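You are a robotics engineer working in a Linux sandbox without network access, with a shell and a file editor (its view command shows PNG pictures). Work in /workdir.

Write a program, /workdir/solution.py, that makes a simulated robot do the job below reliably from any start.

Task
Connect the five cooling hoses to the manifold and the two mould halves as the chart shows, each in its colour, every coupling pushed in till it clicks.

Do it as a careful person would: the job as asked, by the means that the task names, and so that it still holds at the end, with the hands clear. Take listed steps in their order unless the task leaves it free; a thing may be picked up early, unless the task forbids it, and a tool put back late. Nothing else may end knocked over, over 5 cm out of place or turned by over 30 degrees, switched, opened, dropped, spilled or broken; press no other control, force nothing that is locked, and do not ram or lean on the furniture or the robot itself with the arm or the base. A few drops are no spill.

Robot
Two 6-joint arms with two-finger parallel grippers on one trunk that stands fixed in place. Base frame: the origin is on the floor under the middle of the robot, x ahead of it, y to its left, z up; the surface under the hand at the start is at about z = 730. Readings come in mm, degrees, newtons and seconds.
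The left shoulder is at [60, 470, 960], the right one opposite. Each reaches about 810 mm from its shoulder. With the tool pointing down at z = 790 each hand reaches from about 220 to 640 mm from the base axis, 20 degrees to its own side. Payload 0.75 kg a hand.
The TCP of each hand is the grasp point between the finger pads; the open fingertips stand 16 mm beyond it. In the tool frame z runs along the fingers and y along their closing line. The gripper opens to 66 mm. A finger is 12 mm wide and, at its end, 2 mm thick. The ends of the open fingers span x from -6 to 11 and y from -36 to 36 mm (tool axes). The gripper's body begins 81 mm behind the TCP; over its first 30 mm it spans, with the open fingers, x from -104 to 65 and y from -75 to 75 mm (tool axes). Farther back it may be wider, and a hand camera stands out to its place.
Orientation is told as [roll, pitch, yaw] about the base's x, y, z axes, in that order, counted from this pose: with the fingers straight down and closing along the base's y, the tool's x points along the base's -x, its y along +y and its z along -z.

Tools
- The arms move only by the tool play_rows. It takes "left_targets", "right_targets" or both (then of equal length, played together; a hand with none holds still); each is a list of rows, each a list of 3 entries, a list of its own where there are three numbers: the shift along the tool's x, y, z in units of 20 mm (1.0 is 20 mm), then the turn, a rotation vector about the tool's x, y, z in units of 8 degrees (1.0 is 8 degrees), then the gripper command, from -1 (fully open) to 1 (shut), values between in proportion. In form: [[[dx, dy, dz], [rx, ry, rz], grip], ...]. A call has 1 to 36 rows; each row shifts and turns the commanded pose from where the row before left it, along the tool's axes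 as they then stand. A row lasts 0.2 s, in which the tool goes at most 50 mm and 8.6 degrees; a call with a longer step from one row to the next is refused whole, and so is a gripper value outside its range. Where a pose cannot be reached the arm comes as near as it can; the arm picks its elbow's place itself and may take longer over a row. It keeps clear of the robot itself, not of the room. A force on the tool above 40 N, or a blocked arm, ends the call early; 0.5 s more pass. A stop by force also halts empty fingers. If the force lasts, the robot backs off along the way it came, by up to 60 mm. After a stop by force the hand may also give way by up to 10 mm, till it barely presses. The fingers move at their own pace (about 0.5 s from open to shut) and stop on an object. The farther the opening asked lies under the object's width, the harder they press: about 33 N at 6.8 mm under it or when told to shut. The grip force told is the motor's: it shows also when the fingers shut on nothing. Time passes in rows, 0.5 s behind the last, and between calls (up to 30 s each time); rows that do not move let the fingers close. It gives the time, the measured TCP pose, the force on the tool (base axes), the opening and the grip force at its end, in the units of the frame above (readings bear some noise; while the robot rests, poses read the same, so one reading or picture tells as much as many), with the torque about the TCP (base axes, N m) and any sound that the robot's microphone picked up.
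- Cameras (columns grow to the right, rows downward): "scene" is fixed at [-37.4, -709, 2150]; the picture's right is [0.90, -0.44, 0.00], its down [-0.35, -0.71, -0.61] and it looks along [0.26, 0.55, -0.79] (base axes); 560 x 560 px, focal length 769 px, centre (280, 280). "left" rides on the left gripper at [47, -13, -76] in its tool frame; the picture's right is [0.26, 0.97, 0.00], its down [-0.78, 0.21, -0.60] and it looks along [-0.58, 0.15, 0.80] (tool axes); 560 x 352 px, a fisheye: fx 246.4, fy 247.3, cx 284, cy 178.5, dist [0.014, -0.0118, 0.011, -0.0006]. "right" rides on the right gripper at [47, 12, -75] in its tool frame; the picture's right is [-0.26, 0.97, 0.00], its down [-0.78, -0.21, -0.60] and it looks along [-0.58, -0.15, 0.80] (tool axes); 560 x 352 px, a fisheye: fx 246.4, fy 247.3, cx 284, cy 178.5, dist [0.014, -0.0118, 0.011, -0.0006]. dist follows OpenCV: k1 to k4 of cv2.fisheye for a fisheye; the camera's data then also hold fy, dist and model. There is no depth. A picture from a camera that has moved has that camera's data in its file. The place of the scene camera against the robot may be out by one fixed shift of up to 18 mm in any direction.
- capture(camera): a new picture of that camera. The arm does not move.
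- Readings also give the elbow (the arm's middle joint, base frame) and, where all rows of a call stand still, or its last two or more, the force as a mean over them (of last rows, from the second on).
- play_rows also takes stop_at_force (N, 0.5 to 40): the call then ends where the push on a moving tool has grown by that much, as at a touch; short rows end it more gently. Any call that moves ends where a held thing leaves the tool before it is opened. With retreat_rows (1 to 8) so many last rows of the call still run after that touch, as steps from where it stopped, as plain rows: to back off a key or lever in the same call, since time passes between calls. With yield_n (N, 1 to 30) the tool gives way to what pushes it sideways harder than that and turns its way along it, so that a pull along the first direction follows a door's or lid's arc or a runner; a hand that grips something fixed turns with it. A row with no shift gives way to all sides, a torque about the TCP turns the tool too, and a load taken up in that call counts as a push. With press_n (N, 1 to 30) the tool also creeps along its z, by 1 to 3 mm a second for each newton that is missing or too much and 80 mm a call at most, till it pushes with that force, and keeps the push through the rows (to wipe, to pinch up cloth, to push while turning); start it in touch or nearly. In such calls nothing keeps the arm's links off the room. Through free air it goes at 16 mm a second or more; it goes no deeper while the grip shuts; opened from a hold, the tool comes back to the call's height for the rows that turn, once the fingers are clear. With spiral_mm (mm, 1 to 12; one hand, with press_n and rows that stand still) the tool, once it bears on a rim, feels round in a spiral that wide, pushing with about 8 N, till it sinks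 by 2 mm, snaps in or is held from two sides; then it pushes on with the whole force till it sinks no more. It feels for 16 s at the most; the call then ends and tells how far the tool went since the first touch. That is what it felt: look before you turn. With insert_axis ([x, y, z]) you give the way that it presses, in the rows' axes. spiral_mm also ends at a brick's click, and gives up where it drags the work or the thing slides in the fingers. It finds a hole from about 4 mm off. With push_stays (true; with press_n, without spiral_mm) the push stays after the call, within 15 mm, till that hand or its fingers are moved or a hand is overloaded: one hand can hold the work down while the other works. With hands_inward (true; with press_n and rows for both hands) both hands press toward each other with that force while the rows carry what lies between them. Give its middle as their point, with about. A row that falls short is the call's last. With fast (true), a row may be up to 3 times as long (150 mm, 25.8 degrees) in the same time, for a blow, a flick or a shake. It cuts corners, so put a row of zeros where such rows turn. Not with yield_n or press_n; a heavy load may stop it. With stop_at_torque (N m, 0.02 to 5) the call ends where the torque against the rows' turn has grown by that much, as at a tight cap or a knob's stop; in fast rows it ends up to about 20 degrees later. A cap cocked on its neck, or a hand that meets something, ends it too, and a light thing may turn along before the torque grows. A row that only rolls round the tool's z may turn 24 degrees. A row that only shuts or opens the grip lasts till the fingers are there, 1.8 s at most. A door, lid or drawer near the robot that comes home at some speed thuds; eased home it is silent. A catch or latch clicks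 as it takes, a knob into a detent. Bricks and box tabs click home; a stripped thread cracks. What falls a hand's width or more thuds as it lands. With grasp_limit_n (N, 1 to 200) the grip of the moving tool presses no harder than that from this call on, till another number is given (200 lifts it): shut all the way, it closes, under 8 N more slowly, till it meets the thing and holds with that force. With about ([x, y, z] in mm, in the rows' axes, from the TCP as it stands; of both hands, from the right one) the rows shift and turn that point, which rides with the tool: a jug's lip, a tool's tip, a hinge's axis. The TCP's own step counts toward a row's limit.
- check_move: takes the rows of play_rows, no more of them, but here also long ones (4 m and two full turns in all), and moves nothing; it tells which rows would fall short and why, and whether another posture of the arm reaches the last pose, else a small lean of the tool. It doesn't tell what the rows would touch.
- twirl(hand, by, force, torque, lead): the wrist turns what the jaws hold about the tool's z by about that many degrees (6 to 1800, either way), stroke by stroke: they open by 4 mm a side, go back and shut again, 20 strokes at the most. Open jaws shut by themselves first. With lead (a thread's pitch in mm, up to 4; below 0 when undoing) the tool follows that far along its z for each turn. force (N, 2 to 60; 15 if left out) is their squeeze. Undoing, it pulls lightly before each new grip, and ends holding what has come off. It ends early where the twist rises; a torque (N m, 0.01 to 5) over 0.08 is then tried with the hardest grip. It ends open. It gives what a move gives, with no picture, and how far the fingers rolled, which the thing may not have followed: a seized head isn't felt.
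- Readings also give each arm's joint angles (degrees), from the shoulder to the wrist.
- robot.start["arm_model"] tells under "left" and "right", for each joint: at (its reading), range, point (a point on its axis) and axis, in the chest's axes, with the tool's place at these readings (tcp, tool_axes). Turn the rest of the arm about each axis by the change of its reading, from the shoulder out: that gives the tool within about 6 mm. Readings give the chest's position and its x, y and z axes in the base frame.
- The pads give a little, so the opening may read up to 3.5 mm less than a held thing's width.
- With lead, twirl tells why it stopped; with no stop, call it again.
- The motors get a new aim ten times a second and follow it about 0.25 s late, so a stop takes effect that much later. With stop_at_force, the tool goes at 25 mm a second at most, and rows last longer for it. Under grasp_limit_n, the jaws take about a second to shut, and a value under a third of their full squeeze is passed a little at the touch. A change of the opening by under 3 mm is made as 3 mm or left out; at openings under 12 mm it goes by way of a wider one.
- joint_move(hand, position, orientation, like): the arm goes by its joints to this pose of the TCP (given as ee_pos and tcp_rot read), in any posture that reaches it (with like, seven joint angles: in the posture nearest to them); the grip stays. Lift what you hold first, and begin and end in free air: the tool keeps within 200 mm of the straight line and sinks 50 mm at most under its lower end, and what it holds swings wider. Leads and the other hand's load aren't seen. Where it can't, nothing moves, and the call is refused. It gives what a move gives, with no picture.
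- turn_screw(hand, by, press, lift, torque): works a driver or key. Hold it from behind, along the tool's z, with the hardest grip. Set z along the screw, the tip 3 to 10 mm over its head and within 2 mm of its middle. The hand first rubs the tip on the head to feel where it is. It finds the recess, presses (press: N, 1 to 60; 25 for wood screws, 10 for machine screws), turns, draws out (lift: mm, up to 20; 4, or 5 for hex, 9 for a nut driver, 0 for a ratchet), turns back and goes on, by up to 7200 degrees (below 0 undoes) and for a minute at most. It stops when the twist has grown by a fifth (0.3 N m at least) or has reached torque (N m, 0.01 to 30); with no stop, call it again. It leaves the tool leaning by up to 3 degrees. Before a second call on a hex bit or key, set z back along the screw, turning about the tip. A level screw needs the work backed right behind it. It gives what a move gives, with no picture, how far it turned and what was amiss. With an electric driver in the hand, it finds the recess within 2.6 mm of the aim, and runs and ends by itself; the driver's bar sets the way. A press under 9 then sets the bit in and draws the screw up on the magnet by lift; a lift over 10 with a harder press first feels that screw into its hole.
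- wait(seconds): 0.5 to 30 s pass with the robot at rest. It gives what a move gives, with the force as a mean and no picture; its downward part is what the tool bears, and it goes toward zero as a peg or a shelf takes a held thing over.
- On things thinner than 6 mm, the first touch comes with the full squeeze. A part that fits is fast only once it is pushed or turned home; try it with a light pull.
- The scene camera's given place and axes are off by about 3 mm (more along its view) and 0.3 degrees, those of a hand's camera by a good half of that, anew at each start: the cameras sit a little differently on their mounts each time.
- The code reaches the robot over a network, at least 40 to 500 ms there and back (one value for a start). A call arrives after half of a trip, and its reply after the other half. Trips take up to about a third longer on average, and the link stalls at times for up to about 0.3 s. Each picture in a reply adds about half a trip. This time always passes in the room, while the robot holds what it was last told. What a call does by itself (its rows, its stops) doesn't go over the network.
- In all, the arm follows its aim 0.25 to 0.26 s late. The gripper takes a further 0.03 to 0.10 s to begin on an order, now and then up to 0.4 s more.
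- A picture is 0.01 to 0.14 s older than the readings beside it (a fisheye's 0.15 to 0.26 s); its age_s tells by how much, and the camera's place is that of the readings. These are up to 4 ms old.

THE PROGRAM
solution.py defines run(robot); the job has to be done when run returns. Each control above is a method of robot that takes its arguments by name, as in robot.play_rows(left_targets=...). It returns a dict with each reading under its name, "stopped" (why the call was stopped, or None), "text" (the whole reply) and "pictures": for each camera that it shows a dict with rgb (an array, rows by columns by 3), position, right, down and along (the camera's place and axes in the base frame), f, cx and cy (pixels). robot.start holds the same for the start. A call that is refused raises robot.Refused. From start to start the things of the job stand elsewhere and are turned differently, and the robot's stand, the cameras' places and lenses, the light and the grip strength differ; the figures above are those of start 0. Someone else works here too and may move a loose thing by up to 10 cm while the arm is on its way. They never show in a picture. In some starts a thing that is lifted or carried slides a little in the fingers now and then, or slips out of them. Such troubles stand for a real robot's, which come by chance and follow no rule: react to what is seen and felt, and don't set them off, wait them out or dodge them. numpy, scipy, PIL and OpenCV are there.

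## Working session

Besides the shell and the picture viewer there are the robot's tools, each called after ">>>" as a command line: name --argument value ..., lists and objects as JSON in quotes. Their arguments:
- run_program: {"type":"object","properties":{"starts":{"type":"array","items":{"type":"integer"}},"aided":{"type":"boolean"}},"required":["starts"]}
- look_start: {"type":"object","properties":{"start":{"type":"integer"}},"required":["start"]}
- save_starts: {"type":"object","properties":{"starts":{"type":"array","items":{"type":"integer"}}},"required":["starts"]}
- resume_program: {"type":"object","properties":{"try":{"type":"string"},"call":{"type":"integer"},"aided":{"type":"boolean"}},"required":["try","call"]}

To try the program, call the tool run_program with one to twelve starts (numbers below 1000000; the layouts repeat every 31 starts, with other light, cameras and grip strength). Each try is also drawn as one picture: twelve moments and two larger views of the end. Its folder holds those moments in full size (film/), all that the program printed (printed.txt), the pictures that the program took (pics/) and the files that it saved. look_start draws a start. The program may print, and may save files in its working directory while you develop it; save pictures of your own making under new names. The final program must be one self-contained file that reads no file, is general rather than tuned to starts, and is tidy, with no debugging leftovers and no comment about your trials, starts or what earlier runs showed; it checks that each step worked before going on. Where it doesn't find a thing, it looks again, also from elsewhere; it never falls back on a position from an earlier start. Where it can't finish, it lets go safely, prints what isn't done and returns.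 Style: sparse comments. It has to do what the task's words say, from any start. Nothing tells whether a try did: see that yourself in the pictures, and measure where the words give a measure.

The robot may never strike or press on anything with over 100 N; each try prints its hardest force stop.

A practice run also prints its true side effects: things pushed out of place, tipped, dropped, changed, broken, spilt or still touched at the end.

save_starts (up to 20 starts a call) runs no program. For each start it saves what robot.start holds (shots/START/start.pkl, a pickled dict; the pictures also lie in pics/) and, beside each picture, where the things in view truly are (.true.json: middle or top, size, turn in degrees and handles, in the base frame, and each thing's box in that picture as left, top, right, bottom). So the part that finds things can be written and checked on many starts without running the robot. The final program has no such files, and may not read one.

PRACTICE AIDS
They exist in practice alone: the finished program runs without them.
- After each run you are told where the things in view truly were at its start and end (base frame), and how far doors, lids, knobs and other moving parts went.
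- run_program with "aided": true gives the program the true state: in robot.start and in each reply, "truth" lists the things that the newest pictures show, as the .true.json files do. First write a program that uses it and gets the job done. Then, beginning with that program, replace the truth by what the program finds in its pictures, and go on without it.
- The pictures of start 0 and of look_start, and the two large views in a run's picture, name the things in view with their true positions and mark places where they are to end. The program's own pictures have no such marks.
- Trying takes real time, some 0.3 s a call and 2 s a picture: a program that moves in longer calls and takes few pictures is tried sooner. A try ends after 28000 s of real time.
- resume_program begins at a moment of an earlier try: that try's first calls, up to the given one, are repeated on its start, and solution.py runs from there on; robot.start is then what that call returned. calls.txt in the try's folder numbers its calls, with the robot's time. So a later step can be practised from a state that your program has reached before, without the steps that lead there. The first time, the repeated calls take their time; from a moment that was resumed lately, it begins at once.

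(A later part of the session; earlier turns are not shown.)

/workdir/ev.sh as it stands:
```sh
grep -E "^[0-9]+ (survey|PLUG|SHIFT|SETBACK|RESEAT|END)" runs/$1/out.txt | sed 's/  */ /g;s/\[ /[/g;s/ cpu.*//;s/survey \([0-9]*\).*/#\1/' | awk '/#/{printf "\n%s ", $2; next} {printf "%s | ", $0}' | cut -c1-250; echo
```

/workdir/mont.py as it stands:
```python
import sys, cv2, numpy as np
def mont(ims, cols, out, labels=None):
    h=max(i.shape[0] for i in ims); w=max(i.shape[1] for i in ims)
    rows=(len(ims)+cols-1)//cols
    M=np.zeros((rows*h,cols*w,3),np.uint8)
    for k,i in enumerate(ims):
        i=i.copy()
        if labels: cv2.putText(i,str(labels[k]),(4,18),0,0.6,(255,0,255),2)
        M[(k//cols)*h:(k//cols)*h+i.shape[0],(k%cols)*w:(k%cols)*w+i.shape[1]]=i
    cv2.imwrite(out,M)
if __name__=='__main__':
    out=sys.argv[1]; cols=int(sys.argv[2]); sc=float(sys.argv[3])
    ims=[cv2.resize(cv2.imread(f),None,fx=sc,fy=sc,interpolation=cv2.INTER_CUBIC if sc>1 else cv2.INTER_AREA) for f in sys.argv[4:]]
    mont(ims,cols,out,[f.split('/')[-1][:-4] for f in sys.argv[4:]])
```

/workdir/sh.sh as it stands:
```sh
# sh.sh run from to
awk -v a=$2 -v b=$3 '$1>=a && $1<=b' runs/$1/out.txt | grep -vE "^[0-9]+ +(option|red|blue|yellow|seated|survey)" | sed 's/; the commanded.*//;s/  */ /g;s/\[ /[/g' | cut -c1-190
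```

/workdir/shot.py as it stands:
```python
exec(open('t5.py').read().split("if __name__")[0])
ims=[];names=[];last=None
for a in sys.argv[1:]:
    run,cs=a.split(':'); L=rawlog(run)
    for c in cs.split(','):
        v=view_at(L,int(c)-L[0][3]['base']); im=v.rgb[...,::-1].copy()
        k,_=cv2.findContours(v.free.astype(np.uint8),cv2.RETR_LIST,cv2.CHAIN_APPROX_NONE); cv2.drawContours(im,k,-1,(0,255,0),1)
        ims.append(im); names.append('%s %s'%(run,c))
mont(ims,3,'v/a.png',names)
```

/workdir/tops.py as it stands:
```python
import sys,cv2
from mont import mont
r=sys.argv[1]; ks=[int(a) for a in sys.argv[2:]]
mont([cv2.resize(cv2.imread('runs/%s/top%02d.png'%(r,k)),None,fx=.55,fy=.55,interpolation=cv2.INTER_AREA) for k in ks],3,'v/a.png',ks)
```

>>> run_program --starts '[54,50,68,42,33,44]' --aided true

```text
start 54: the program ran to its end; ended at 1109 s after 606 calls; force stops 0; side effects: none; picture: runs/030_start54/film.png
truly, at the start (base frame, mm): blue hose middle [258.0, 174.0, 734.0]; blue hose coupling middle [273.0, 407.0, 738.0], turned 176.0 degrees; blue hose coupling middle [248.0, -60.0, 738.0], turned -3.0 degrees; blue hose middle [325.0, 99.0, 739.0]; blue hose coupling middle [472.0, 270.0, 739.0], turned 125.0 degrees; blue hose coupling middle [260.0, -119.0, 738.0], turned -7.0 degrees; red hose middle [312.0, 89.0, 735.0]; red hose coupling middle [319.0, 323.0, 738.0], turned 179.0 degrees; red hose coupling middle [303.0, -145.0, 738.0], turned -2.0 degrees; red hose middle [386.0, 135.0, 735.0]; red hose coupling middle [413.0, 367.0, 738.0], turned 175.0 degrees; red hose coupling middle [360.0, -97.0, 738.0], turned -5.0 degrees; yellow hose middle [383.0, 199.0, 737.0]; yellow hose coupling middle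 [370.0, 347.0, 738.0], turned -178.0 degrees; yellow hose coupling middle [423.0, 57.0, 738.0], turned 16.0 degrees; hose chart middle [690.0, 215.0, 863.0], turned -94.0 degrees
truly, at the end (base frame, mm): blue hose middle [326.0, 296.0, 760.0]; blue hose coupling middle [447.0, 372.0, 775.0], turned 89.0 degrees; blue hose coupling middle [447.0, 226.0, 775.0], turned -89.0 degrees; blue hose middle [331.0, 97.0, 756.0]; blue hose coupling middle [447.0, 182.0, 775.0], turned 94.0 degrees; blue hose coupling middle [447.0, 5.0, 775.0], turned 91.0 degrees; red hose middle [333.0, -20.0, 760.0]; red hose coupling middle [447.0, 94.0, 774.0], turned -84.0 degrees; red hose coupling middle [447.0, -127.0, 775.0], turned -127.0 degrees; red hose middle [331.0, 230.0, 758.0]; red hose coupling middle [447.0, 328.0, 775.0], turned 87.0 degrees; red hose coupling middle [447.0, 138.0, 775.0], turned 108.0 degrees; yellow hose middle [364.0, -62.0, 771.0]; yellow hose coupling middle [447.0, -39.0, 775.0], turned 89.0 degrees; yellow hose coupling middle [446.0, -84.0, 775.0], turned 92.0 degrees; green riser block middle [270.0, -345.0, 755.0], turned -90.0 degrees

start 50: the program ran to its end; ended at 1048 s after 614 calls; force stops 0; side effects: none; picture: runs/030_start50/film.png
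truly, at the start (base frame, mm): blue hose middle [241.0, 178.0, 734.0]; blue hose coupling middle [254.0, 412.0, 738.0], turned 177.0 degrees; blue hose coupling middle [227.0, -56.0, 738.0], turned -5.0 degrees; blue hose middle [257.0, 64.0, 734.0]; blue hose coupling middle [274.0, 297.0, 738.0], turned 176.0 degrees; blue hose coupling middle [241.0, -170.0, 738.0], turned -5.0 degrees; red hose middle [332.0, 164.0, 735.0]; red hose coupling middle [348.0, 398.0, 738.0], turned 176.0 degrees; red hose coupling middle [318.0, -69.0, 738.0], turned -4.0 degrees; red hose middle [415.0, 118.0, 735.0]; red hose coupling middle [417.0, 352.0, 738.0], turned 180.0 degrees; red hose coupling middle [416.0, -116.0, 738.0], turned 0.0 degrees; yellow hose middle [379.0, 155.0, 735.0]; yellow hose coupling middle [378.0, 304.0, 738.0], turned 0.0 degrees; yellow hose coupling middle [379.0, 6.0, 738.0], turned -179.0 degrees; green riser block middle [360.0, -345.0, 755.0], turned -90.0 degrees
truly, at the end (base frame, mm): blue hose middle [326.0, 297.0, 762.0]; blue hose coupling middle [447.0, 372.0, 775.0], turned -88.0 degrees; blue hose coupling middle [447.0, 226.0, 775.0], turned -89.0 degrees; blue hose middle [329.0, 92.0, 761.0]; blue hose coupling middle [447.0, 182.0, 775.0], turned 89.0 degrees; blue hose coupling middle [447.0, 5.0, 775.0], turned -89.0 degrees; red hose middle [345.0, 195.0, 760.0]; red hose coupling middle [447.0, 327.0, 775.0], turned 89.0 degrees; red hose coupling middle [447.0, 137.0, 774.0], turned 99.0 degrees; red hose middle [338.0, -3.0, 753.0]; red hose coupling middle [447.0, 94.0, 775.0], turned -91.0 degrees; red hose coupling middle [447.0, -127.0, 775.0], turned -96.0 degrees; yellow hose middle [364.0, -60.0, 771.0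]; yellow hose coupling middle [447.0, -39.0, 775.0], turned 88.0 degrees; yellow hose coupling middle [446.0, -84.0, 775.0], turned 91.0 degrees; green riser block middle [270.0, -345.0, 755.0], turned -90.0 degrees

start 68: the program ran to its end; ended at 1278 s after 745 calls; force stops 0; side effects: none; picture: runs/030_start68/film.png
truly, at the start (base frame, mm): blue hose middle [402.0, 334.0, 776.0]; blue hose coupling middle [290.0, 528.0, 739.0], turned -150.0 degrees; blue hose coupling middle [545.0, 166.0, 820.0], turned 50.0 degrees; blue hose middle [263.0, 221.0, 735.0]; blue hose coupling middle [251.0, 455.0, 738.0], turned -177.0 degrees; blue hose coupling middle [276.0, -12.0, 738.0], turned 3.0 degrees; red hose middle [334.0, 306.0, 739.0]; red hose coupling middle [369.0, 537.0, 738.0], turned -7.0 degrees; red hose coupling middle [286.0, 77.0, 738.0], turned 170.0 degrees; red hose middle [420.0, 191.0, 735.0]; red hose coupling middle [418.0, 424.0, 738.0], turned -175.0 degrees; red hose coupling middle [417.0, -43.0, 738.0], turned 1.0 degrees; yellow hose middle [387.0, 177.0, 735.0]; yellow hose coupling middle [387.0, 325.0, 738.0], turned -175.0 degrees; yellow hose coupling middle [380.0, 28.0, 738.0], turned -5.0 degrees; green riser block middle [360.0, -295.0, 755.0], turned -90.0 degrees
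truly, at the end (base frame, mm): blue hose middle [330.0, 140.0, 759.0]; blue hose coupling middle [447.0, 232.0, 775.0], turned 89.0 degrees; blue hose coupling middle [447.0, 55.0, 775.0], turned 90.0 degrees; blue hose middle [327.0, 345.0, 756.0]; blue hose coupling middle [447.0, 422.0, 775.0], turned 80.0 degrees; blue hose coupling middle [447.0, 276.0, 775.0], turned -89.0 degrees; red hose middle [333.0, 36.0, 768.0]; red hose coupling middle [447.0, 144.0, 775.0], turned 90.0 degrees; red hose coupling middle [447.0, -77.0, 775.0], turned 88.0 degrees; red hose middle [332.0, 281.0, 752.0]; red hose coupling middle [447.0, 378.0, 775.0], turned 86.0 degrees; red hose coupling middle [447.0, 188.0, 774.0], turned 98.0 degrees; yellow hose middle [365.0, -11.0, 770.0]; yellow hose coupling middle [447.0, 11.0, 775.0], turned -67.0 degrees; yellow hose coupling middle [447.0, -34.0, 775.0], turned 92.0 degrees; green riser block middle [270.0, -295.0, 755.0], turned -90.0 degrees
Setback: the coupling sits badly in the fingers

start 42: the program ran to its end; ended at 1756 s after 916 calls; force stops 0; side effects: none; picture: runs/030_start42/film.png
truly, at the start (base frame, mm): blue hose middle [236.0, 220.0, 734.0]; blue hose coupling middle [246.0, 454.0, 738.0], turned 178.0 degrees; blue hose coupling middle [228.0, -14.0, 738.0], turned -2.0 degrees; blue hose middle [275.0, 142.0, 734.0]; blue hose coupling middle [264.0, 376.0, 738.0], turned -177.0 degrees; blue hose coupling middle [289.0, -91.0, 738.0], turned 3.0 degrees; red hose middle [339.0, 167.0, 735.0]; red hose coupling middle [309.0, 397.0, 738.0], turned -179.0 degrees; red hose coupling middle [419.0, -50.0, 738.0], turned 28.0 degrees; red hose middle [374.0, 162.0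, 737.0]; red hose coupling middle [416.0, 392.0, 738.0], turned 172.0 degrees; red hose coupling middle [340.0, -69.0, 738.0], turned -7.0 degrees; yellow hose middle [395.0, 219.0, 739.0]; yellow hose coupling middle [356.0, 363.0, 738.0], turned -162.0 degrees; yellow hose coupling middle [445.0, 78.0, 738.0], turned 18.0 degrees; green riser block middle [270.0, -295.0, 755.0], turned -90.0 degrees
truly, at the end (base frame, mm): blue hose middle [328.0, 140.0, 764.0]; blue hose coupling middle [447.0, 232.0, 775.0], turned -90.0 degrees; blue hose coupling middle [447.0, 55.0, 775.0], turned -95.0 degrees; blue hose middle [326.0, 348.0, 761.0]; blue hose coupling middle [447.0, 422.0, 775.0], turned 69.0 degrees; blue hose coupling middle [447.0, 276.0, 775.0], turned -90.0 degrees; red hose middle [340.0, 43.0, 753.0]; red hose coupling middle [447.0, 145.0, 775.0], turned -91.0 degrees; red hose middle [343.0, 248.0, 762.0]; red hose coupling middle [447.0, 377.0, 775.0], turned 92.0 degrees; red hose coupling middle [446.0, 187.0, 774.0], turned 95.0 degrees; yellow hose middle [365.0, -9.0, 768.0]; yellow hose coupling middle [447.0, 12.0, 774.0], turned 84.0 degrees; yellow hose coupling middle [447.0, -34.0, 775.0], turned 92.0 degrees; black ejector plate middle [270.0, -418.0, 737.0], turned -90.0 degrees; green riser block middle [270.0, -295.0, 755.0], turned -90.0 degrees
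Setback: the fingers came down on something
Setback: the coupling does not go in

start 33: the program ran to its end; ended at 2091 s after 1147 calls; force stops 0; side effects: none; picture: runs/030_start33/film.png
truly, at the start (base frame, mm): blue hose middle [277.0, 318.0, 734.0]; blue hose coupling middle [330.0, 545.0, 738.0], turned 168.0 degrees; blue hose coupling middle [229.0, 89.0, 738.0], turned -9.0 degrees; blue hose middle [287.0, 177.0, 736.0]; blue hose coupling middle [266.0, 410.0, 738.0], turned -167.0 degrees; blue hose coupling middle [291.0, -57.0, 738.0], turned -3.0 degrees; red hose middle [338.0, 241.0, 735.0]; red hose coupling middle [369.0, 473.0, 738.0], turned 174.0 degrees; red hose coupling middle [309.0, 9.0, 738.0], turned -7.0 degrees; red hose middle [373.0, 144.0, 736.0]; red hose coupling middle [342.0, 376.0, 738.0], turned -156.0 degrees; red hose coupling middle [402.0, -88.0, 738.0], turned 7.0 degrees; yellow hose middle [376.0, 58.0, 740.0]; yellow hose coupling middle [419.0, 200.0, 738.0], turned 163.0 degrees; yellow hose coupling middle [348.0, -88.0, 738.0], turned -11.0 degrees; green riser block middle [270.0, -295.0, 755.0], turned -90.0 degrees
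truly, at the end (base frame, mm): blue hose middle [335.0, 342.0, 770.0]; blue hose coupling middle [446.0, 423.0, 775.0], turned 76.0 degrees; blue hose coupling middle [446.0, 275.0, 774.0], turned 96.0 degrees; blue hose middle [329.0, 140.0, 757.0]; blue hose coupling middle [446.0, 232.0, 774.0], turned 91.0 degrees; blue hose coupling middle [446.0, 55.0, 774.0], turned 87.0 degrees; red hose middle [332.0, 273.0, 753.0]; red hose coupling middle [446.0, 378.0, 775.0], turned 83.0 degrees; red hose coupling middle [447.0, 187.0, 775.0], turned 97.0 degrees; red hose middle [351.0, 95.0, 770.0]; red hose coupling middle [390.0, 299.0, 743.0], turned -179.0 degrees; red hose coupling middle [446.0, -76.0, 775.0], turned 87.0 degrees; yellow hose middle [365.0, -6.0, 777.0]; yellow hose coupling middle [447.0, 12.0, 775.0], turned 88.0 degrees; yellow hose coupling middle [447.0, -34.0, 775.0], turned 92.0 degrees; green riser block middle [270.0, -295.0, 755.0], turned -90.0 degrees
Setback: the fingers came down on something
Setback: the fingers did not shut on it
Setback: the fingers did not shut on it
Setback: the hose is caught
Setback: the coupling is not seen in the fingers
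Setback: the coupling is not seen in the fingers
Setback: it is not where it was

start 44: the program ran to its end; ended at 1429 s after 830 calls; force stops 0; side effects: none; picture: runs/030_start44/film.png
truly, at the start (base frame, mm): blue hose middle [233.0, 139.0, 734.0]; blue hose coupling middle [239.0, 373.0, 738.0], turned 179.0 degrees; blue hose coupling middle [230.0, -95.0, 738.0], turned -1.0 degrees; blue hose middle [290.0, 103.0, 734.0]; blue hose coupling middle [288.0, 337.0, 738.0], turned -179.0 degrees; blue hose coupling middle [294.0, -131.0, 738.0], turned 1.0 degrees; red hose middle [412.0, 243.0, 737.0]; red hose coupling middle [418.0, 476.0, 738.0], turned 174.0 degrees; red hose coupling middle [446.0, 13.0, 738.0], turned 9.0 degrees; red hose middle [420.0, 65.0, 735.0]; red hose coupling middle [426.0, 298.0, 738.0], turned -176.0 degrees; red hose coupling middle [390.0, -167.0, 738.0], turned -8.0 degrees; yellow hose middle [368.0, 238.0, 735.0]; yellow hose coupling middle [347.0, 385.0, 738.0], turned -168.0 degrees; yellow hose coupling middle [384.0, 89.0, 738.0], turned 5.0 degrees; green riser block middle [270.0, -295.0, 755.0], turned -90.0 degrees
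truly, at the end (base frame, mm): blue hose middle [327.0, 346.0, 756.0]; blue hose coupling middle [447.0, 422.0, 775.0], turned 81.0 degrees; blue hose coupling middle [447.0, 276.0, 775.0], turned -90.0 degrees; blue hose middle [329.0, 138.0, 760.0]; blue hose coupling middle [446.0, 232.0, 774.0], turned 81.0 degrees; blue hose coupling middle [447.0, 55.0, 775.0], turned 92.0 degrees; red hose middle [332.0, 281.0, 753.0]; red hose coupling middle [447.0, 378.0, 775.0], turned 90.0 degrees; red hose coupling middle [447.0, 188.0, 774.0], turned 92.0 degrees; red hose middle [337.0, 36.0, 755.0]; red hose coupling middle [447.0, 144.0, 775.0], turned -91.0 degrees; red hose coupling middle [447.0, -77.0, 775.0], turned 93.0 degrees; yellow hose middle [364.0, -17.0, 773.0]; yellow hose coupling middle [447.0, 11.0, 775.0], turned -85.0 degrees; yellow hose coupling middle [446.0, -34.0, 775.0], turned 90.0 degrees; green riser block middle [270.0, -295.0, 755.0], turned -90.0 degrees
Setback: the hose is caught
Setback: the coupling sits badly in the fingers
Setback: the coupling sits badly in the fingers
```

```bash
cd /workdir; for s in 54 50 68 42 33 44; do echo == $s; sh ev.sh 030_start$s | cut -c1-200; done
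```

```text
== 54

#1 26 PLUG yellow E left [-39.9 -309.8 12. -70.3 18.3 7. ] 30.0 | 
#2 71 SHIFT yellow D right False [-130.9 -384.1 20.8 109.7 4. 0. ] 22.0 by [-104.2 -458.3 149.4 109.7] 103 to [-120. -385. 30. 79.7] | 
#3 106 SHIFT yellow D right False [-134.8 -312.7 7.7 71.2 20. 0. ] 13.0 by [-158.2 -381.6 85. 71.2] 85 to [-180. -310. 30. 86.2] | 
#4 144 PLUG yellow D right [-177.9 -287.9 11.4 94.2 13.4 -7. ] 30.0 | 
#5 188 PLUG red F right [-157.5 -511.8 10.7 -93.6 21.1 0. ] 30.0 | 
#6 231 PLUG red 4 left [-151.3 -142.9 9.1 77.2 20. 0. ] 30.0 | 
#7 277 PLUG red B left [-49.9 -9.8 11.6 81. 20.3 -7. ] 30.0 | 
#8 321 SHIFT red 3 left False [-159.1 -272.5 6. -80.8 0. 0. ] 22.0 by [-171.1 -198.4 175. -80.8] 153 to [-135. -220. 30. -65.8] | 
#9 357 PLUG red 3 left [-134.2 -381.5 13.4 -71.4 26.1 -7. ] 30.0 | 
#10 401 PLUG blue 2 left [-78.8 -118.1 9.8 75.2 19.8 0. ] 30.0 | 
#11 456 PLUG blue C right [-188.8 -528. 11.1 -97.2 20.4 0. ] 30.0 | 
#12 517 PLUG blue A left [-186.2 28.8 9. 81.8 19.9 0. ] 30.0 | 
#13 561 PLUG blue 1 left [-246.2 -335.3 10.8 -99.6 20. -20. ] 30.0 | 606 END True ['1', '2', '3', '4', 'A', 'B', 'C', 'D', 'E', 'F'] | 

== 50

#1 26 PLUG yellow E left [-80. -360.8 10.9 -90.8 21.7 7. ] 30.0 | 
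#2 96 PLUG yellow D right [-134.4 -261.2 13.3 81.8 26.9 20. ] 30.0 | 
#3 140 PLUG red B left [-112.6 17.6 9.3 83.1 20.2 0. ] 30.0 | 
#4 185 PLUG red 3 left [-164.2 -402.9 12.6 -82.1 21. 14. ] 30.0 | 
#5 229 SHIFT red F right True [-43.9 -482.8 12.5 88.7 17.5 -13. ] 30.0 by [-85. -499.1 85. 88.7] 85 to [-105. -520. 30. 88.7] | 
#6 262 PLUG red F right [-106.1 -515.6 10.3 -96.7 20.5 0. ] 30.0 | 
#7 324 PLUG red 4 left [-114.6 -151. 10.2 64.3 21.3 0. ] 30.0 | 
#8 405 PLUG blue 2 left [-186.7 -80. 9.7 85.2 21. 0. ] 25.0 | 
#9 462 PLUG blue C right [-226.1 -523.6 12.2 -92.2 19.9 -20. ] 30.0 | 
#10 522 PLUG blue A left [-207.3 33.9 10.8 87. 20.3 14. ] 30.0 | 
#11 570 PLUG blue 1 left [-225.6 -338.7 12. -90.5 20.1 -20. ] 30.0 | 614 END True ['1', '2', '3', '4', 'A', 'B', 'C', 'D', 'E', 'F'] | 

== 68

#1 28 SHIFT blue C left False [-34.1 -129.1 63. -56.7 24. 0. ] 22.0 by [-180. -180. 175. -90.8] 175 to [-180. -175. 30. -71.7] | 
#2 61 PLUG yellow E left [-76.5 -389.9 9.6 -95.6 22.4 14. ] 30.0 | 
#3 109 PLUG yellow D left [-165.6 -254.5 12.8 91.2 11.9 20. ] 30.0 | 
#4 157 PLUG red B left [-39.5 -4.8 11.6 94.9 22.5 -14. ] 30.0 | 
#5 202 SHIFT red 3 left False [-163.5 -246.3 7.7 -80.8 20. 0. ] 22.0 by [-178.5 -153.7 168. -80.8] 168 to [-120. -190. 30. -80.8] | 
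#6 237 PLUG red 3 left [-119.9 -374.2 9.7 -64.6 20.4 -7. ] 21.0 | 
#7 281 PLUG blue C left [-148.5 -355.9 9.6 -72.3 20.8 -7. ] 30.0 | 
#8 327 PLUG blue 2 left [-176.3 -15.5 12.2 79.2 18. 20. ] 30.0 | 
#9 374 SHIFT red F left False [-183.5 -218.9 7.7 -89.2 20. 0. ] 13.0 by [-184.8 -125.1 138. -89.2] 138 to [-135. -175. 30. -89.2] | 
#10 409 PLUG red F left [-134. -292.4 10.7 -90.3 6.9 0. ] 30.0 | 446 SETBACK the coupling sits badly in the fingers | 
#11 470 PLUG red F right [-138.1 -573.2 9.7 -82.2 23.7 0. ] 30.0 | 
#12 515 SHIFT red 4 left False [-204.5 -204.7 8.8 -92. 20. -13. ] 17.0 by [-194.8 -260.2 93. -92. ] 93 to [-150. -175. 30. -107.] | 
#13 551 PLUG red 4 left [-148.8 -134.2 10.5 78.6 13.4 0. ] 30.0 | 
#14 657 PLUG blue A left [-207.2 27.7 10.6 85.9 20.2 14. ] 30.0 | 
#15 702 PLUG blue 1 left [-230.2 -340.4 11.9 -95.7 19.8 -20. ] 30.0 | 745 END True ['1', '2', '3', '4', 'A', 'B', 'C', 'D', 'E', 'F'] | 

== 42

#1 26 PLUG blue A left [-195.2 -52.3 13.4 92. 20. 0. ] 25.0 | 40 SETBACK the fingers came down on something | 
#2 54 PLUG yellow E left [-19.4 -339. 15.5 -69.4 27.4 14. ] 25.0 | 
#3 117 PLUG yellow D left [-184.4 -278.3 10.7 99.3 23.4 20. ] 30.0 | 
#4 176 PLUG red B left [-44.2 -35.8 11.6 80.6 20.1 -7. ] 30.0 | 
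#5 218 PLUG red 3 left [-164.6 -397.7 9.1 -82.9 21.6 7. ] 30.0 | 
#6 283 SHIFT red F left False [-90.6 -381.3 7.7 -64.1 20. 0. ] 22.0 by [-131.6 -296.9 123. -64.1] 123 to [-120. -430. 30. -64.1] | 
#7 319 PLUG red F right [-104.7 -521.7 15. -81. -0.9 0. ] 30.0 | 
#8 366 SHIFT red 4 right False [-176.9 -382.5 7.1 105.5 12. 0. ] 17.0 by [-153.8 -465.8 175. 105.5] 175 to [-105. -415. 30. 90.5] | 
#9 401 PLUG red 4 left [-140.3 -156.5 10. 76.1 21.5 0. ] 30.0 | 506 SETBACK the coupling does not go in | 
#10 533 PLUG red 4 left [-146.6 -168.8 10.1 64. 22.7 7. ] 30.0 | 
#11 660 PLUG blue C left [-229.8 -429.7 11.8 -92.6 20.6 -20. ] 30.0 | 
#12 717 SHIFT blue 2 left True [-244.7 -42.4 12.5 94.9 0.4 26. ] 30.0 by [-220.7 -40.7 85. 94.9] 85 to [-165. -10. 30. 94.9] | 
#13 751 PLUG blue 2 left [-167.7 -14.4 11.2 80.2 20.9 0. ] 30.0 | 
#14 794 PLUG blue A left [-202.4 -53.9 13.6 87.4 20.4 14. ] 30.0 | 
#15 838 SHIFT blue 1 left True [-242.5 -338.7 10.6 -98.3 0.1 -26. ] 30.0 by [-218.7 -342.1 85. -98.3] 85 to [-105. -325. 30. -98.3] | 
#16 871 PLUG blue 1 left [-100.3 -334.4 14.8 -63.5 5.8 -7. ] 30.0 | 916 END True ['1', '2', '3', '4', 'A', 'B', 'C', 'D', 'E', 'F'] | 

== 33

#1 28 PLUG yellow E right [-111.3 -500.4 13.3 -102. 23.8 7. ] 30.0 | 
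#2 87 PLUG yellow D left [-136.9 -253.2 14.6 81.9 16.8 20. ] 30.0 | 
#3 132 PLUG red B left [-91.2 44.8 9.6 83.4 21. 0. ] 30.0 | 
#4 175 PLUG red 3 left [-152.7 -414.1 12.1 -93.3 21.5 20. ] 21.0 | 
#5 239 PLUG blue C left [-155.5 -465.4 12.2 -78.6 26.7 7. ] 25.0 | 
#6 285 SHIFT blue 2 left False [-198.6 -216.9 13.2 106.8 12. 0. ] 17.0 by [-173.7 -299.7 175. 106.8] 168 to [-105. -190. 30. 91.8] | 
#7 319 PLUG blue 2 left [-221.5 -44. 11.8 83.4 20.6 20. ] 30.0 | 
#8 366 PLUG blue A left [-140.2 130. 8.8 54.6 19.8 0. ] 30.0 | 
#9 411 SHIFT blue 1 left False [-213.8 -8.5 23.3 -180. 4. -13. ] 22.0 by [-134.9 -20.9 175. -180. ] 126 to [-75. -160. 30. -120.] | 421 SETBACK the fingers came down on something | 
#10 444 SHIFT blue 1 left False [-174.6 -7.8 29.8 -173.7 12. 0. ] 22.0 by [-88.7 1.6 175. -173.7] 123 to [-75. -115. 30. -113.7] | 
#11 473 SHIFT blue 1 left False [-215.4 -74.2 34.5 -162.3 2. 0. ] 22.0 by [-142.1 -50.8 175. -162.3] 175 to [-60. -70. 30. -102.3] | 501 RESEAT C [-14.8 -364.5 45.9] | 
#12 553 SHIFT blue 1 left False [-242.4 -258.5 19. -127.8 8. -13. ] 22.0 by [-182.7 -201.4 93. -127.8] 93 to [-165. -325. 30. -112.8] | 564 SETBACK the fingers did not shut on it | 
#13 587 PLUG red F right [-114.2 -494. 12.6 -81. 22. 20. ] 30.0 | 598 SETBACK the fingers did not shut on it | 
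#14 621 SHIFT blue 1 left False [-210.7 -210.9 30.4 -127.3 6. 0. ] 22.0 by [-161.8 -146.6 138. -127.3] 92 to [-120. -280. 30. -112.3] | 
#15 653 PLUG blue 1 left [-154.5 -362.5 22. -106.6 5.3 0. ] 30.0 | 
#16 699 PLUG red F right [-102. -504.4 12.1 -82.1 22.7 7. ] 30.0 | 
#17 758 SHIFT red 4 left False [-163.2 -261.6 6. 99. 0. 0. ] 22.0 by [-151.5 -335.7 175. 99. ] 127 to [-120. -250. 30. 84.] | 777 SETBACK the hose is caught | 
#18 800 SHIFT red 4 left False [-156.3 -223.2 72.8 46.7 -46.1 0. ] 22.0 by [-166.2 -233.7 111. 46.7] 85 to [-90. -130. 30. 46.7] | 
#19 834 SHIFT red 4 left False [-165.2 -250.1 93.4 70.9 -19.1 0. ] 22.0 by [-183.9 -304. 145.4 70.9] 96 to [-105. -175. 30. 70.9] | 
#20 873 SHIFT red 4 left False [-135.1 -172.3 27. -129.9 37.9 0. ] 22.0 by [-148. -187.8 138. -129.9] 85 to [-105. -130. 30. -129.9] | 
#21 905 PLUG red 4 left [-88.6 -132.9 16.3 48.4 -1.4 -14. ] 30.0 | 926 SETBACK the coupling is not seen in the fingers | 
#22 953 SHIFT red 4 left False [-163.4 -192.5 28.4 60.8 -10.2 0. ] 17.0 by [-194.8 -248.6 153. 60.8] 85 to [-135. -160. 30. 60.8] | 
#23 984 SHIFT red 4 left False [-166.1 -243.2 38.5 77.6 16. 0. ] 22.0 by [-185.5 -331.2 175. 77.6] 92 to [-120. -220. 30. 77.6] | 
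#24 1024 PLUG red 4 left [-75.3 -165.3 14.6 30.5 10.8 7. ] 21.0 | 1051 SETBACK the coupling is not seen in the fingers | 
#25 1077 SHIFT red 4 left False [-232.6 -230. 95.2 99.1 42.1 0. ] 22.0 by [-218.2 -319.7 136. 99.1] 85 to [-90. -130. 30. 54.1] | 1080 SETBACK it is not where it was | 
#26 1094 SHIFT red 4 right False [-205.4 -336.9 18. 103. 20. 0. ] 22.0 by [-184.3 -428.3 175. 103. ] 97 to [-150. -295. 30. 88.] | 
#27 1125 SHIFT red 4 left False [-240.5 -239.4 9.1 -131. 24. -13. ] 22.0 by [-240. -270.6 85. -131. ] 85 to [-90. -130. 30. -131.] | 1147 END False ['1', '2', '3', 'A', 'B', 'C', 'D', 'E', 'F'] | 

== 44

#1 26 PLUG blue 2 left [-169.9 -91.2 9.5 90.4 21.9 0. ] 30.0 | 
#2 72 PLUG blue C left [-173.7 -546. 3.1 -80.9 18.8 0. ] 30.0 | 
#3 118 PLUG yellow E left [-74.8 -326.5 9.7 -85.1 20.9 7. ] 30.0 | 
#4 165 SHIFT yellow D right False [-140.5 -395.9 30.4 122. 13.2 0. ] 22.0 by [-94.1 -470.1 153. 122. ] 143 to [-105. -415. 30. 92.] | 182 SETBACK the hose is caught | 
#5 202 PLUG yellow D left [-167.3 -289.7 9.7 93.5 8.1 0. ] 25.0 | 248 SETBACK the coupling sits badly in the fingers | 
#6 272 PLUG yellow D left [-173.9 -312. 12.3 89.3 7.2 20. ] 30.0 | 
#7 333 PLUG red B left [-41.7 48.2 10.5 82.5 19.2 -7. ] 30.0 | 
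#8 388 SHIFT red 3 left False [-58.2 -331. 8. -49. 26. 0. ] 22.0 by [-133.5 -257. 153. -49. ] 93 to [-165. -370. 30. -109.] | 
#9 424 PLUG red 3 left [-169.6 -407.2 7.4 -85.6 18.4 0. ] 30.0 | 
#10 468 PLUG red F right [-67.1 -584.6 8.5 -100.2 21.2 7. ] 30.0 | 
#11 522 SHIFT red 4 left False [-115. -251.8 7.8 61.1 21.2 0. ] 22.0 by [-160.8 -334.8 175. 61.1] 123 to [-150. -235. 30. 76.1] | 
#12 557 PLUG red 4 left [-124.1 -154.1 10. 56.8 15.4 0. ] 30.0 | 614 SETBACK the coupling sits badly in the fingers | 
#13 641 SHIFT red 4 left False [-172.6 -237. 16.9 66.6 19.1 0. ] 22.0 by [-209.4 -322.3 168. 66.6] 108 to [-135. -190. 30. 66.6] | 
#14 682 PLUG red 4 left [-102.2 -165.2 10.4 39.8 14.9 0. ] 30.0 | 
#15 740 PLUG blue A left [-220.1 -55.7 12. 84.6 21.2 20. ] 30.0 | 
#16 785 PLUG blue 1 left [-212.2 -340.2 9.1 -88.5 19.3 -14. ] 25.0 | 830 END True ['1', '2', '3', '4', 'A', 'B', 'C', 'D', 'E', 'F'] | 
```

```bash
cd /workdir; python3 tops.py 030_start33 1 3 5 6 7 8 9 10 11 12 14 15 16 17 18 19 21 27; grep -E "option|survey|^[0-9]+    (red|blue)" runs/030_start33/out.txt | sed -n '1,200p' | awk '$1>=100 && $1<=420' | cut -c1-170
```

```text
132 survey 3 {'red': [4, 143, 185], 'blue': [5, 68, 77]} cpu 55
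132    red True [-90.7  48.7   9.9] 83 m1.06 [-152.2 -408.2   10.3] -86 m1.06 
132    red True [-112.8  -49.2   11.3] 96 m1.06 [ -56.5 -507.6   11.2] -80 m0.99 
132    blue True [-196.8  -14.7    9.1] 99 m1.06 [-173.9 -475.7   11.6] -94 m0.83 
132    blue True [-128.4  121.7    9. ] 77 m1.05 [-229.2 -329.1   11.8] -99 m0.80 
132   option red 0 B -127 snags 0.0 cover 0.0 sequel 7.7 left 1.2
132   option red 1 F -93 snags 0.0 cover 0.0 sequel 12.8 right 4.8
132   option blue 1 C -173 snags 0.0 cover 0.0 sequel 13.7 left 1.3
132   option blue 0 A -173 snags 0.0 cover 0.0 sequel 15.0 left 1.6
132   option blue 0 A -182 snags 0.0 cover 0.0 sequel 17.3 left 1.6
132   option red 1 3 -127 snags 0.0 cover 6.0 sequel 12.0 left 12.6
132   option red 1 F -127 snags 0.0 cover 6.0 sequel 12.0 None
132   option blue 0 2 -173 snags 0.0 cover 0.0 sequel 18.0 left 1.1
175 survey 4 {'red': [18, 176, 177], 'blue': [8, 62, 81]} cpu 71
175    red True B 0 m1.00 [-152.  -419.3    9.5] -93 m1.03 
175    red True [-152.7  -58.2    9.7] 85 m1.06 [ -92.1 -510.    11.2] -72 m1.03 
175    blue True [-193.9  -13.6    8.8] 98 m1.06 [-171.9 -476.    11.7] -92 m0.84 
175    blue True [-128.4  122.3    9.1] 77 m1.04 [-229.4 -328.6   12. ] -99 m0.76 
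175   option red 1 3 -133 snags 0.0 cover 6.0 sequel 11.3 left 15.2
239 survey 5 {'red': [7, 186, 186], 'blue': [19, 70, 114]} cpu 84
239    red True [-109.7 -495.3    9.4] -79 m1.06 [-175.1  -36.9   15.1] 95 m1.06 
239    blue True [-186.9   -9.9    8. ] 88 m1.06 [-154.4 -469.8   11.4] -79 m0.92 
239    blue True [-128.   124.     8.4] 72 m1.01 [-229.2 -325.9   11.7] -95 m0.75 
239   option blue 1 C -191 snags 0.0 cover 0.0 sequel 14.3 left 4.6
239   option red 0 F -150 snags 0.0 cover 2.7 sequel 12.0 right 11.1
239   option blue 0 A -187 snags 0.0 cover 0.0 sequel 17.1 None
239   option blue 1 C -187 snags 0.0 cover 4.1 sequel 13.8 left 3.4
239   option blue 0 2 -187 snags 0.0 cover 0.0 sequel 18.2 None
239   option blue 0 A -191 snags 0.0 cover 0.0 sequel 20.9 left 1.5
239   option blue 1 1 -191 snags 0.0 cover 0.0 sequel 24.4 left 4.4
285 survey 6 {'red': [4, 189, 189], 'blue': [32, 106, 200]} cpu 98
285    red True [-109.9 -495.3    9.4] -80 m1.06 [-175.2  -37.1   15.4] 95 m1.06 
285    blue True C 0 m1.00 [-196.5  -18.     8.5] 84 m1.06 
285    blue True [-128.2  123.6    8.9] 72 m1.04 [-229.2 -326.6   11.9] -97 m0.83 
285   option blue 1 2 -163 snags 0.0 cover 0.0 sequel 13.6 None
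319 survey 7 {'red': [3, 187, 193], 'blue': [25, 57, 87]} cpu 113
319    red True [-168.5  -35.8    9.7] 91 m1.06 [-111.9 -494.9    9.3] -80 m1.06 
319    blue True C 0 m1.00 [-221.9  -38.9    9.2] 83 m0.63 
319    blue True [-136.9  129.8    9.3] 52 m1.04 [-233.4 -301.5   11.7] -82 m0.82 
319   option blue 1 2 -176 snags 0.0 cover 0.0 sequel 12.1 left 7.8
366 survey 8 {'red': [4, 188, 195], 'blue': [6, 69, 127]} cpu 125
366    red True [-168.4  -35.6    9.6] 91 m1.06 [-112.4 -494.7    9.6] -81 m1.06 
366    blue True [-137.9  133.1    9.1] 55 m0.96 [-233.8 -300.9   11.9] -82 m0.80 
366   option blue 0 A -224 snags 0.0 cover 0.0 sequel 12.0 left 1.5
366   option blue 1 1 -224 snags 0.0 cover 0.0 sequel 12.7 None
411 survey 9 {'red': [4, 187, 194], 'blue': [52, 516]} cpu 138
411    red True [-168.4  -35.7    9.7] 91 m1.06 [-112.1 -495.     9.3] -81 m1.06 
411    blue True A 0 m1.00 [-447.7  -10.9    4. ]
411   option blue 1 1 -241 snags 0.0 cover 0.0 sequel 8.7 None
```

View /workdir/v/a.png

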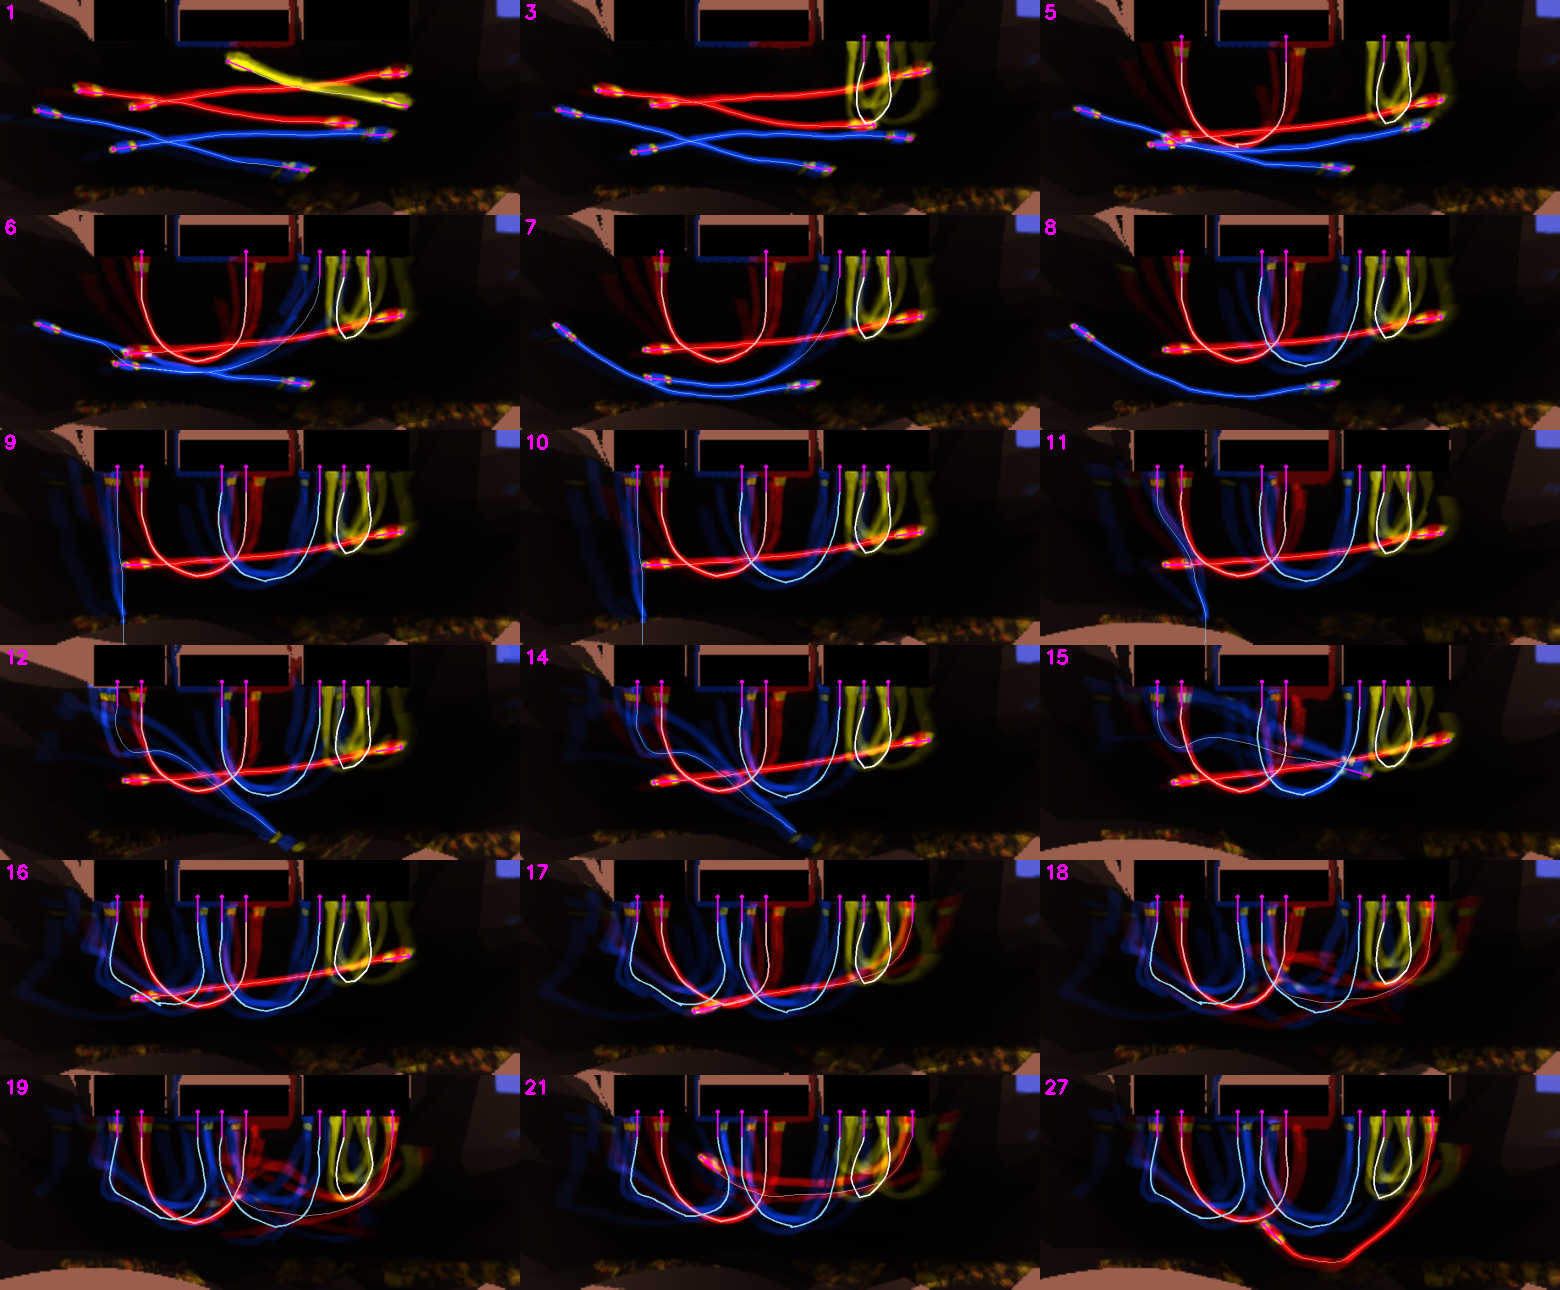

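```bash
cd /workdir; sh sh.sh 030_start33 758 1051 | grep -vE "^[0-9]+ (seats|down)" | cut -c1-170; python3 shot.py 030_start33:743,747,751,787,791,795,821,825,829
```

```text
758 SHIFT red 4 left False [-163.2 -261.6 6. 99. 0. 0. ] 22.0 by [-151.5 -335.7 175. 99. ] 127 to [-120. -250. 30. 84.] cpu 240
761 hover hose [-1. -0.2 0. ] 0.86
763 hover hose [-0. -0. 0.] 0.85
771 shut 5.8 [0.8 -0. -2.8 0.5 0.2 -0.3] [-2.9 3.4 1.9]
772 carry 0 [-1.6 0.6 -3.2] [0.1 -0.8 -5. ] 5.8
773 carry 1 [7.8 10.1 -6.5] [-0.7 9.4 -6.5] 5.8
774 carry 2 [-7.7 -14.2 6.6] [3.6 -6.8 -2.6] 6.1
777 SETBACK the hose is caught
800 SHIFT red 4 left False [-156.3 -223.2 72.8 46.7 -46.1 0. ] 22.0 by [-166.2 -233.7 111. 46.7] 85 to [-90. -130. 30. 46.7] cpu 252
803 hover hose [1.8 -1.7 -0. ] 0.76
805 hover hose [0.4 -0.3 -0. ] 0.74
813 shut 5.8 [-0.6 -0.1 -0.4 -0.2 0. -0.2] [-1.5 1.1 1.7]
814 ** stopped in row 4 (left hand): the held thing left the tool
814 carry 0 [-6.6 -9. -10. ] [-0.7 1.2 -0.4] 2.0
815 carry 1 [-3.1 3.7 -7.5] [-2.5 4.4 -0.7] 2.0
816 carry 2 [-1.1 -2.2 0.5] [-4.7 2.8 1. ] 2.0
834 SHIFT red 4 left False [-165.2 -250.1 93.4 70.9 -19.1 0. ] 22.0 by [-183.9 -304. 145.4 70.9] 96 to [-105. -175. 30. 70.9] cpu 259
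837 hover hose [-0. 0. 0.] 0.85
839 hover hose [-0. 0. 0.] 0.84
844 shut 6.4 [-1.4 1.5 -0.4 -0.4 0.4 -0. ] [0.1 0.5 1.1]
845 carry 0 [-3.3 -1.2 -3.6] [0.7 -2.5 -5.6] 6.4
846 carry 1 [3.8 4. -0.8] [-2.6 6.9 -1.2] 6.4
847 carry 2 [-3. -11.6 3.6] [0.1 -4.5 0.4] 6.4
873 SHIFT red 4 left False [-135.1 -172.3 27. -129.9 37.9 0. ] 22.0 by [-148. -187.8 138. -129.9] 85 to [-105. -130. 30. -129.9] cpu 272
876 hover hose [0. -0. 0.] 0.86
878 hover hose [0. -0. 0.] 0.86
884 shut 5.8 [-0.6 0.8 -1.2 0.2 0.1 -0.2] [-0.1 0. 1.2]
885 carry 0 [-1.7 -1.1 -0.4] [-0.9 -2.3 -4.7] 5.8
886 carry 1 [1.5 3.7 -0.8] [0.2 0.4 -3.9] 5.8
887 carry 2 [-2.2 -5.3 1.3] [-4.8 -1.1 0.4] 5.8
905 PLUG red 4 left [-88.6 -132.9 16.3 48.4 -1.4 -14. ] 30.0 cpu 281
910 hover [-85.7 -131. 11.9] [0.3 -0.8 -2.5] 48 -22 m 1.06 TRUE [-1.1 -0. 0.7] tilt 67
912 hover [-85.8 -130.9 12.4] [-0.1 0.2 0.5] 48 -22 m 1.06 TRUE [-1. -0.2 0.2] tilt 67
919 shut 14.2 [-0.4 -1.1 -1. 0.5 -0.2 0.1] [-4.2 1.5 3.4]
920 carry 0 [-1.9 -3.5 -1.6] [3.5 -1.5 -4.3] 14.2
921 carry 1 [3.7 3.4 1.2] [-2.3 3.5 0.4] 14.2
922 carry 2 [-1.2 1.6 0.5] [-3.7 3.3 1.3] 14.2
923 carry 3 [2.7 2.6 -1.2] [-2.9 5.3 1.3] 14.2
925 held [-12.1 6.6 17.3] from [-4.8 0. 14.7] ang [8.3 5.8] 19 m 0.03 ['4'] now [-35.6 5.1 -3. ] TRUE [-22.9 -5.9 -5. ] tilt 94
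926 SETBACK the coupling is not seen in the fingers
953 SHIFT red 4 left False [-163.4 -192.5 28.4 60.8 -10.2 0. ] 17.0 by [-194.8 -248.6 153. 60.8] 85 to [-135. -160. 30. 60.8] cpu 291
956 hover hose [1.7 -1. -0. ] 0.89
958 hover hose [-0. 0. 0.] 0.86
963 shut 6.1 [0.5 1.3 -0.1 -0.1 0.1 0.3] [-0.6 1.8 2.4]
964 carry 0 [-0.9 -1. -1.9] [0. 0.2 -5.3] 6.1
965 carry 1 [1.4 3.8 -1.4] [-2.3 3.7 0.1] 6.1
966 carry 2 [-0.9 -5.3 2.4] [0.3 -1.7 2. ] 6.1
984 SHIFT red 4 left False [-166.1 -243.2 38.5 77.6 16. 0. ] 22.0 by [-185.5 -331.2 175. 77.6] 92 to [-120. -220. 30. 77.6] cpu 302
987 hover hose [3.4 -0.8 -0. ] 0.83
989 hover hose [-0. 0. 0.] 0.81
995 shut 6.1 [-1. -0.9 -1. 0. -0.3 0. ] [-1.8 0.9 2.5]
996 carry 0 [-0.7 0.9 -2.4] [-0.1 0.1 -3.9] 6.1
997 carry 1 [0.8 2. 0.2] [-2.1 7.8 -1.6] 6.1
998 carry 2 [-3.3 -9.3 1.8] [0.5 -3.3 2.3] 6.1
1024 PLUG red 4 left [-75.3 -165.3 14.6 30.5 10.8 7. ] 21.0 cpu 315
1029 hover [-72. -163.3 12.7] [0.1 0. -0.2] 31 -22 m 0.99 TRUE [-1. 0.2 -1. ] tilt 69
1031 hover [-70.8 -162.2 9. ] [1.2 1.2 -3.6] 32 -17 m 0.89 TRUE [-3.2 -2. 0.7] tilt 75
1044 shut 14.5 [5.6 -5.7 -3.1 -1.2 0.9 -1.8] [0.2 -1.9 7.7]
1045 carry 0 [-0. 2.2 -4.4] [0.7 0.8 -4.4] 14.5
1046 carry 1 [1.6 -2. 2.7] [3.7 -3.2 -4.3] 14.5
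1047 carry 2 [-0.7 3.1 -1.3] [2.4 -3.6 -2.9] 14.5
1048 carry 3 [1.3 2.6 1.3] [-1.5 5.1 2.6] 14.5
1050 held [-17.2 3.5 25.5] from [-3.4 -0. 16.8] ang [2.8 36.9] 33 m 0.22 ['4'] now [-29.2 2.2 -12.8] TRUE [-33.6 -4.5 -1.4] tilt 98
1051 SETBACK the coupling is not seen in the fingersTraceback (most recent call last):
  File "/workdir/shot.py", line 6, in <module>
    v=view_at(L,int(c)-L[0][3]['base']); im=v.rgb[...,::-1].copy()
  File "<string>", line 10, in view_at
KeyError: 'camera'
```

```bash
cd /workdir; grep -n capture runs/030_start33/calls.txt | awk -F: '$1>735 && $1<835' | head -50 | cut -c1-60
```

```text
748:748 1361.9 s capture
749:749 1362.3 s capture
751:751 1365.3 s capture
752:752 1365.6 s capture
754:754 1369.0 s capture
755:755 1369.4 s capture
757:757 1372.4 s capture
758:758 1372.7 s capture
761:761 1386.9 s capture
763:763 1388.7 s capture
782:782 1424.6 s capture
785:785 1428.5 s capture
788:788 1435.0 s capture
790:790 1438.2 s capture
791:791 1438.5 s capture
793:793 1441.6 s capture
794:794 1442.0 s capture
796:796 1445.2 s capture
797:797 1445.6 s capture
799:799 1448.6 s capture
800:800 1449.0 s capture
803:803 1465.2 s capture
805:805 1467.0 s capture
824:824 1500.1 s capture
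825:825 1500.4 s capture
827:827 1503.5 s capture
828:828 1503.8 s capture
830:830 1506.8 s capture
831:831 1507.2 s capture
833:833 1510.2 s capture
834:834 1510.6 s capture
```

```bash
cd /workdir; python3 shot.py 030_start33:757,761,763,799,803,833,837,925,1050
```

```text
(no output)
```

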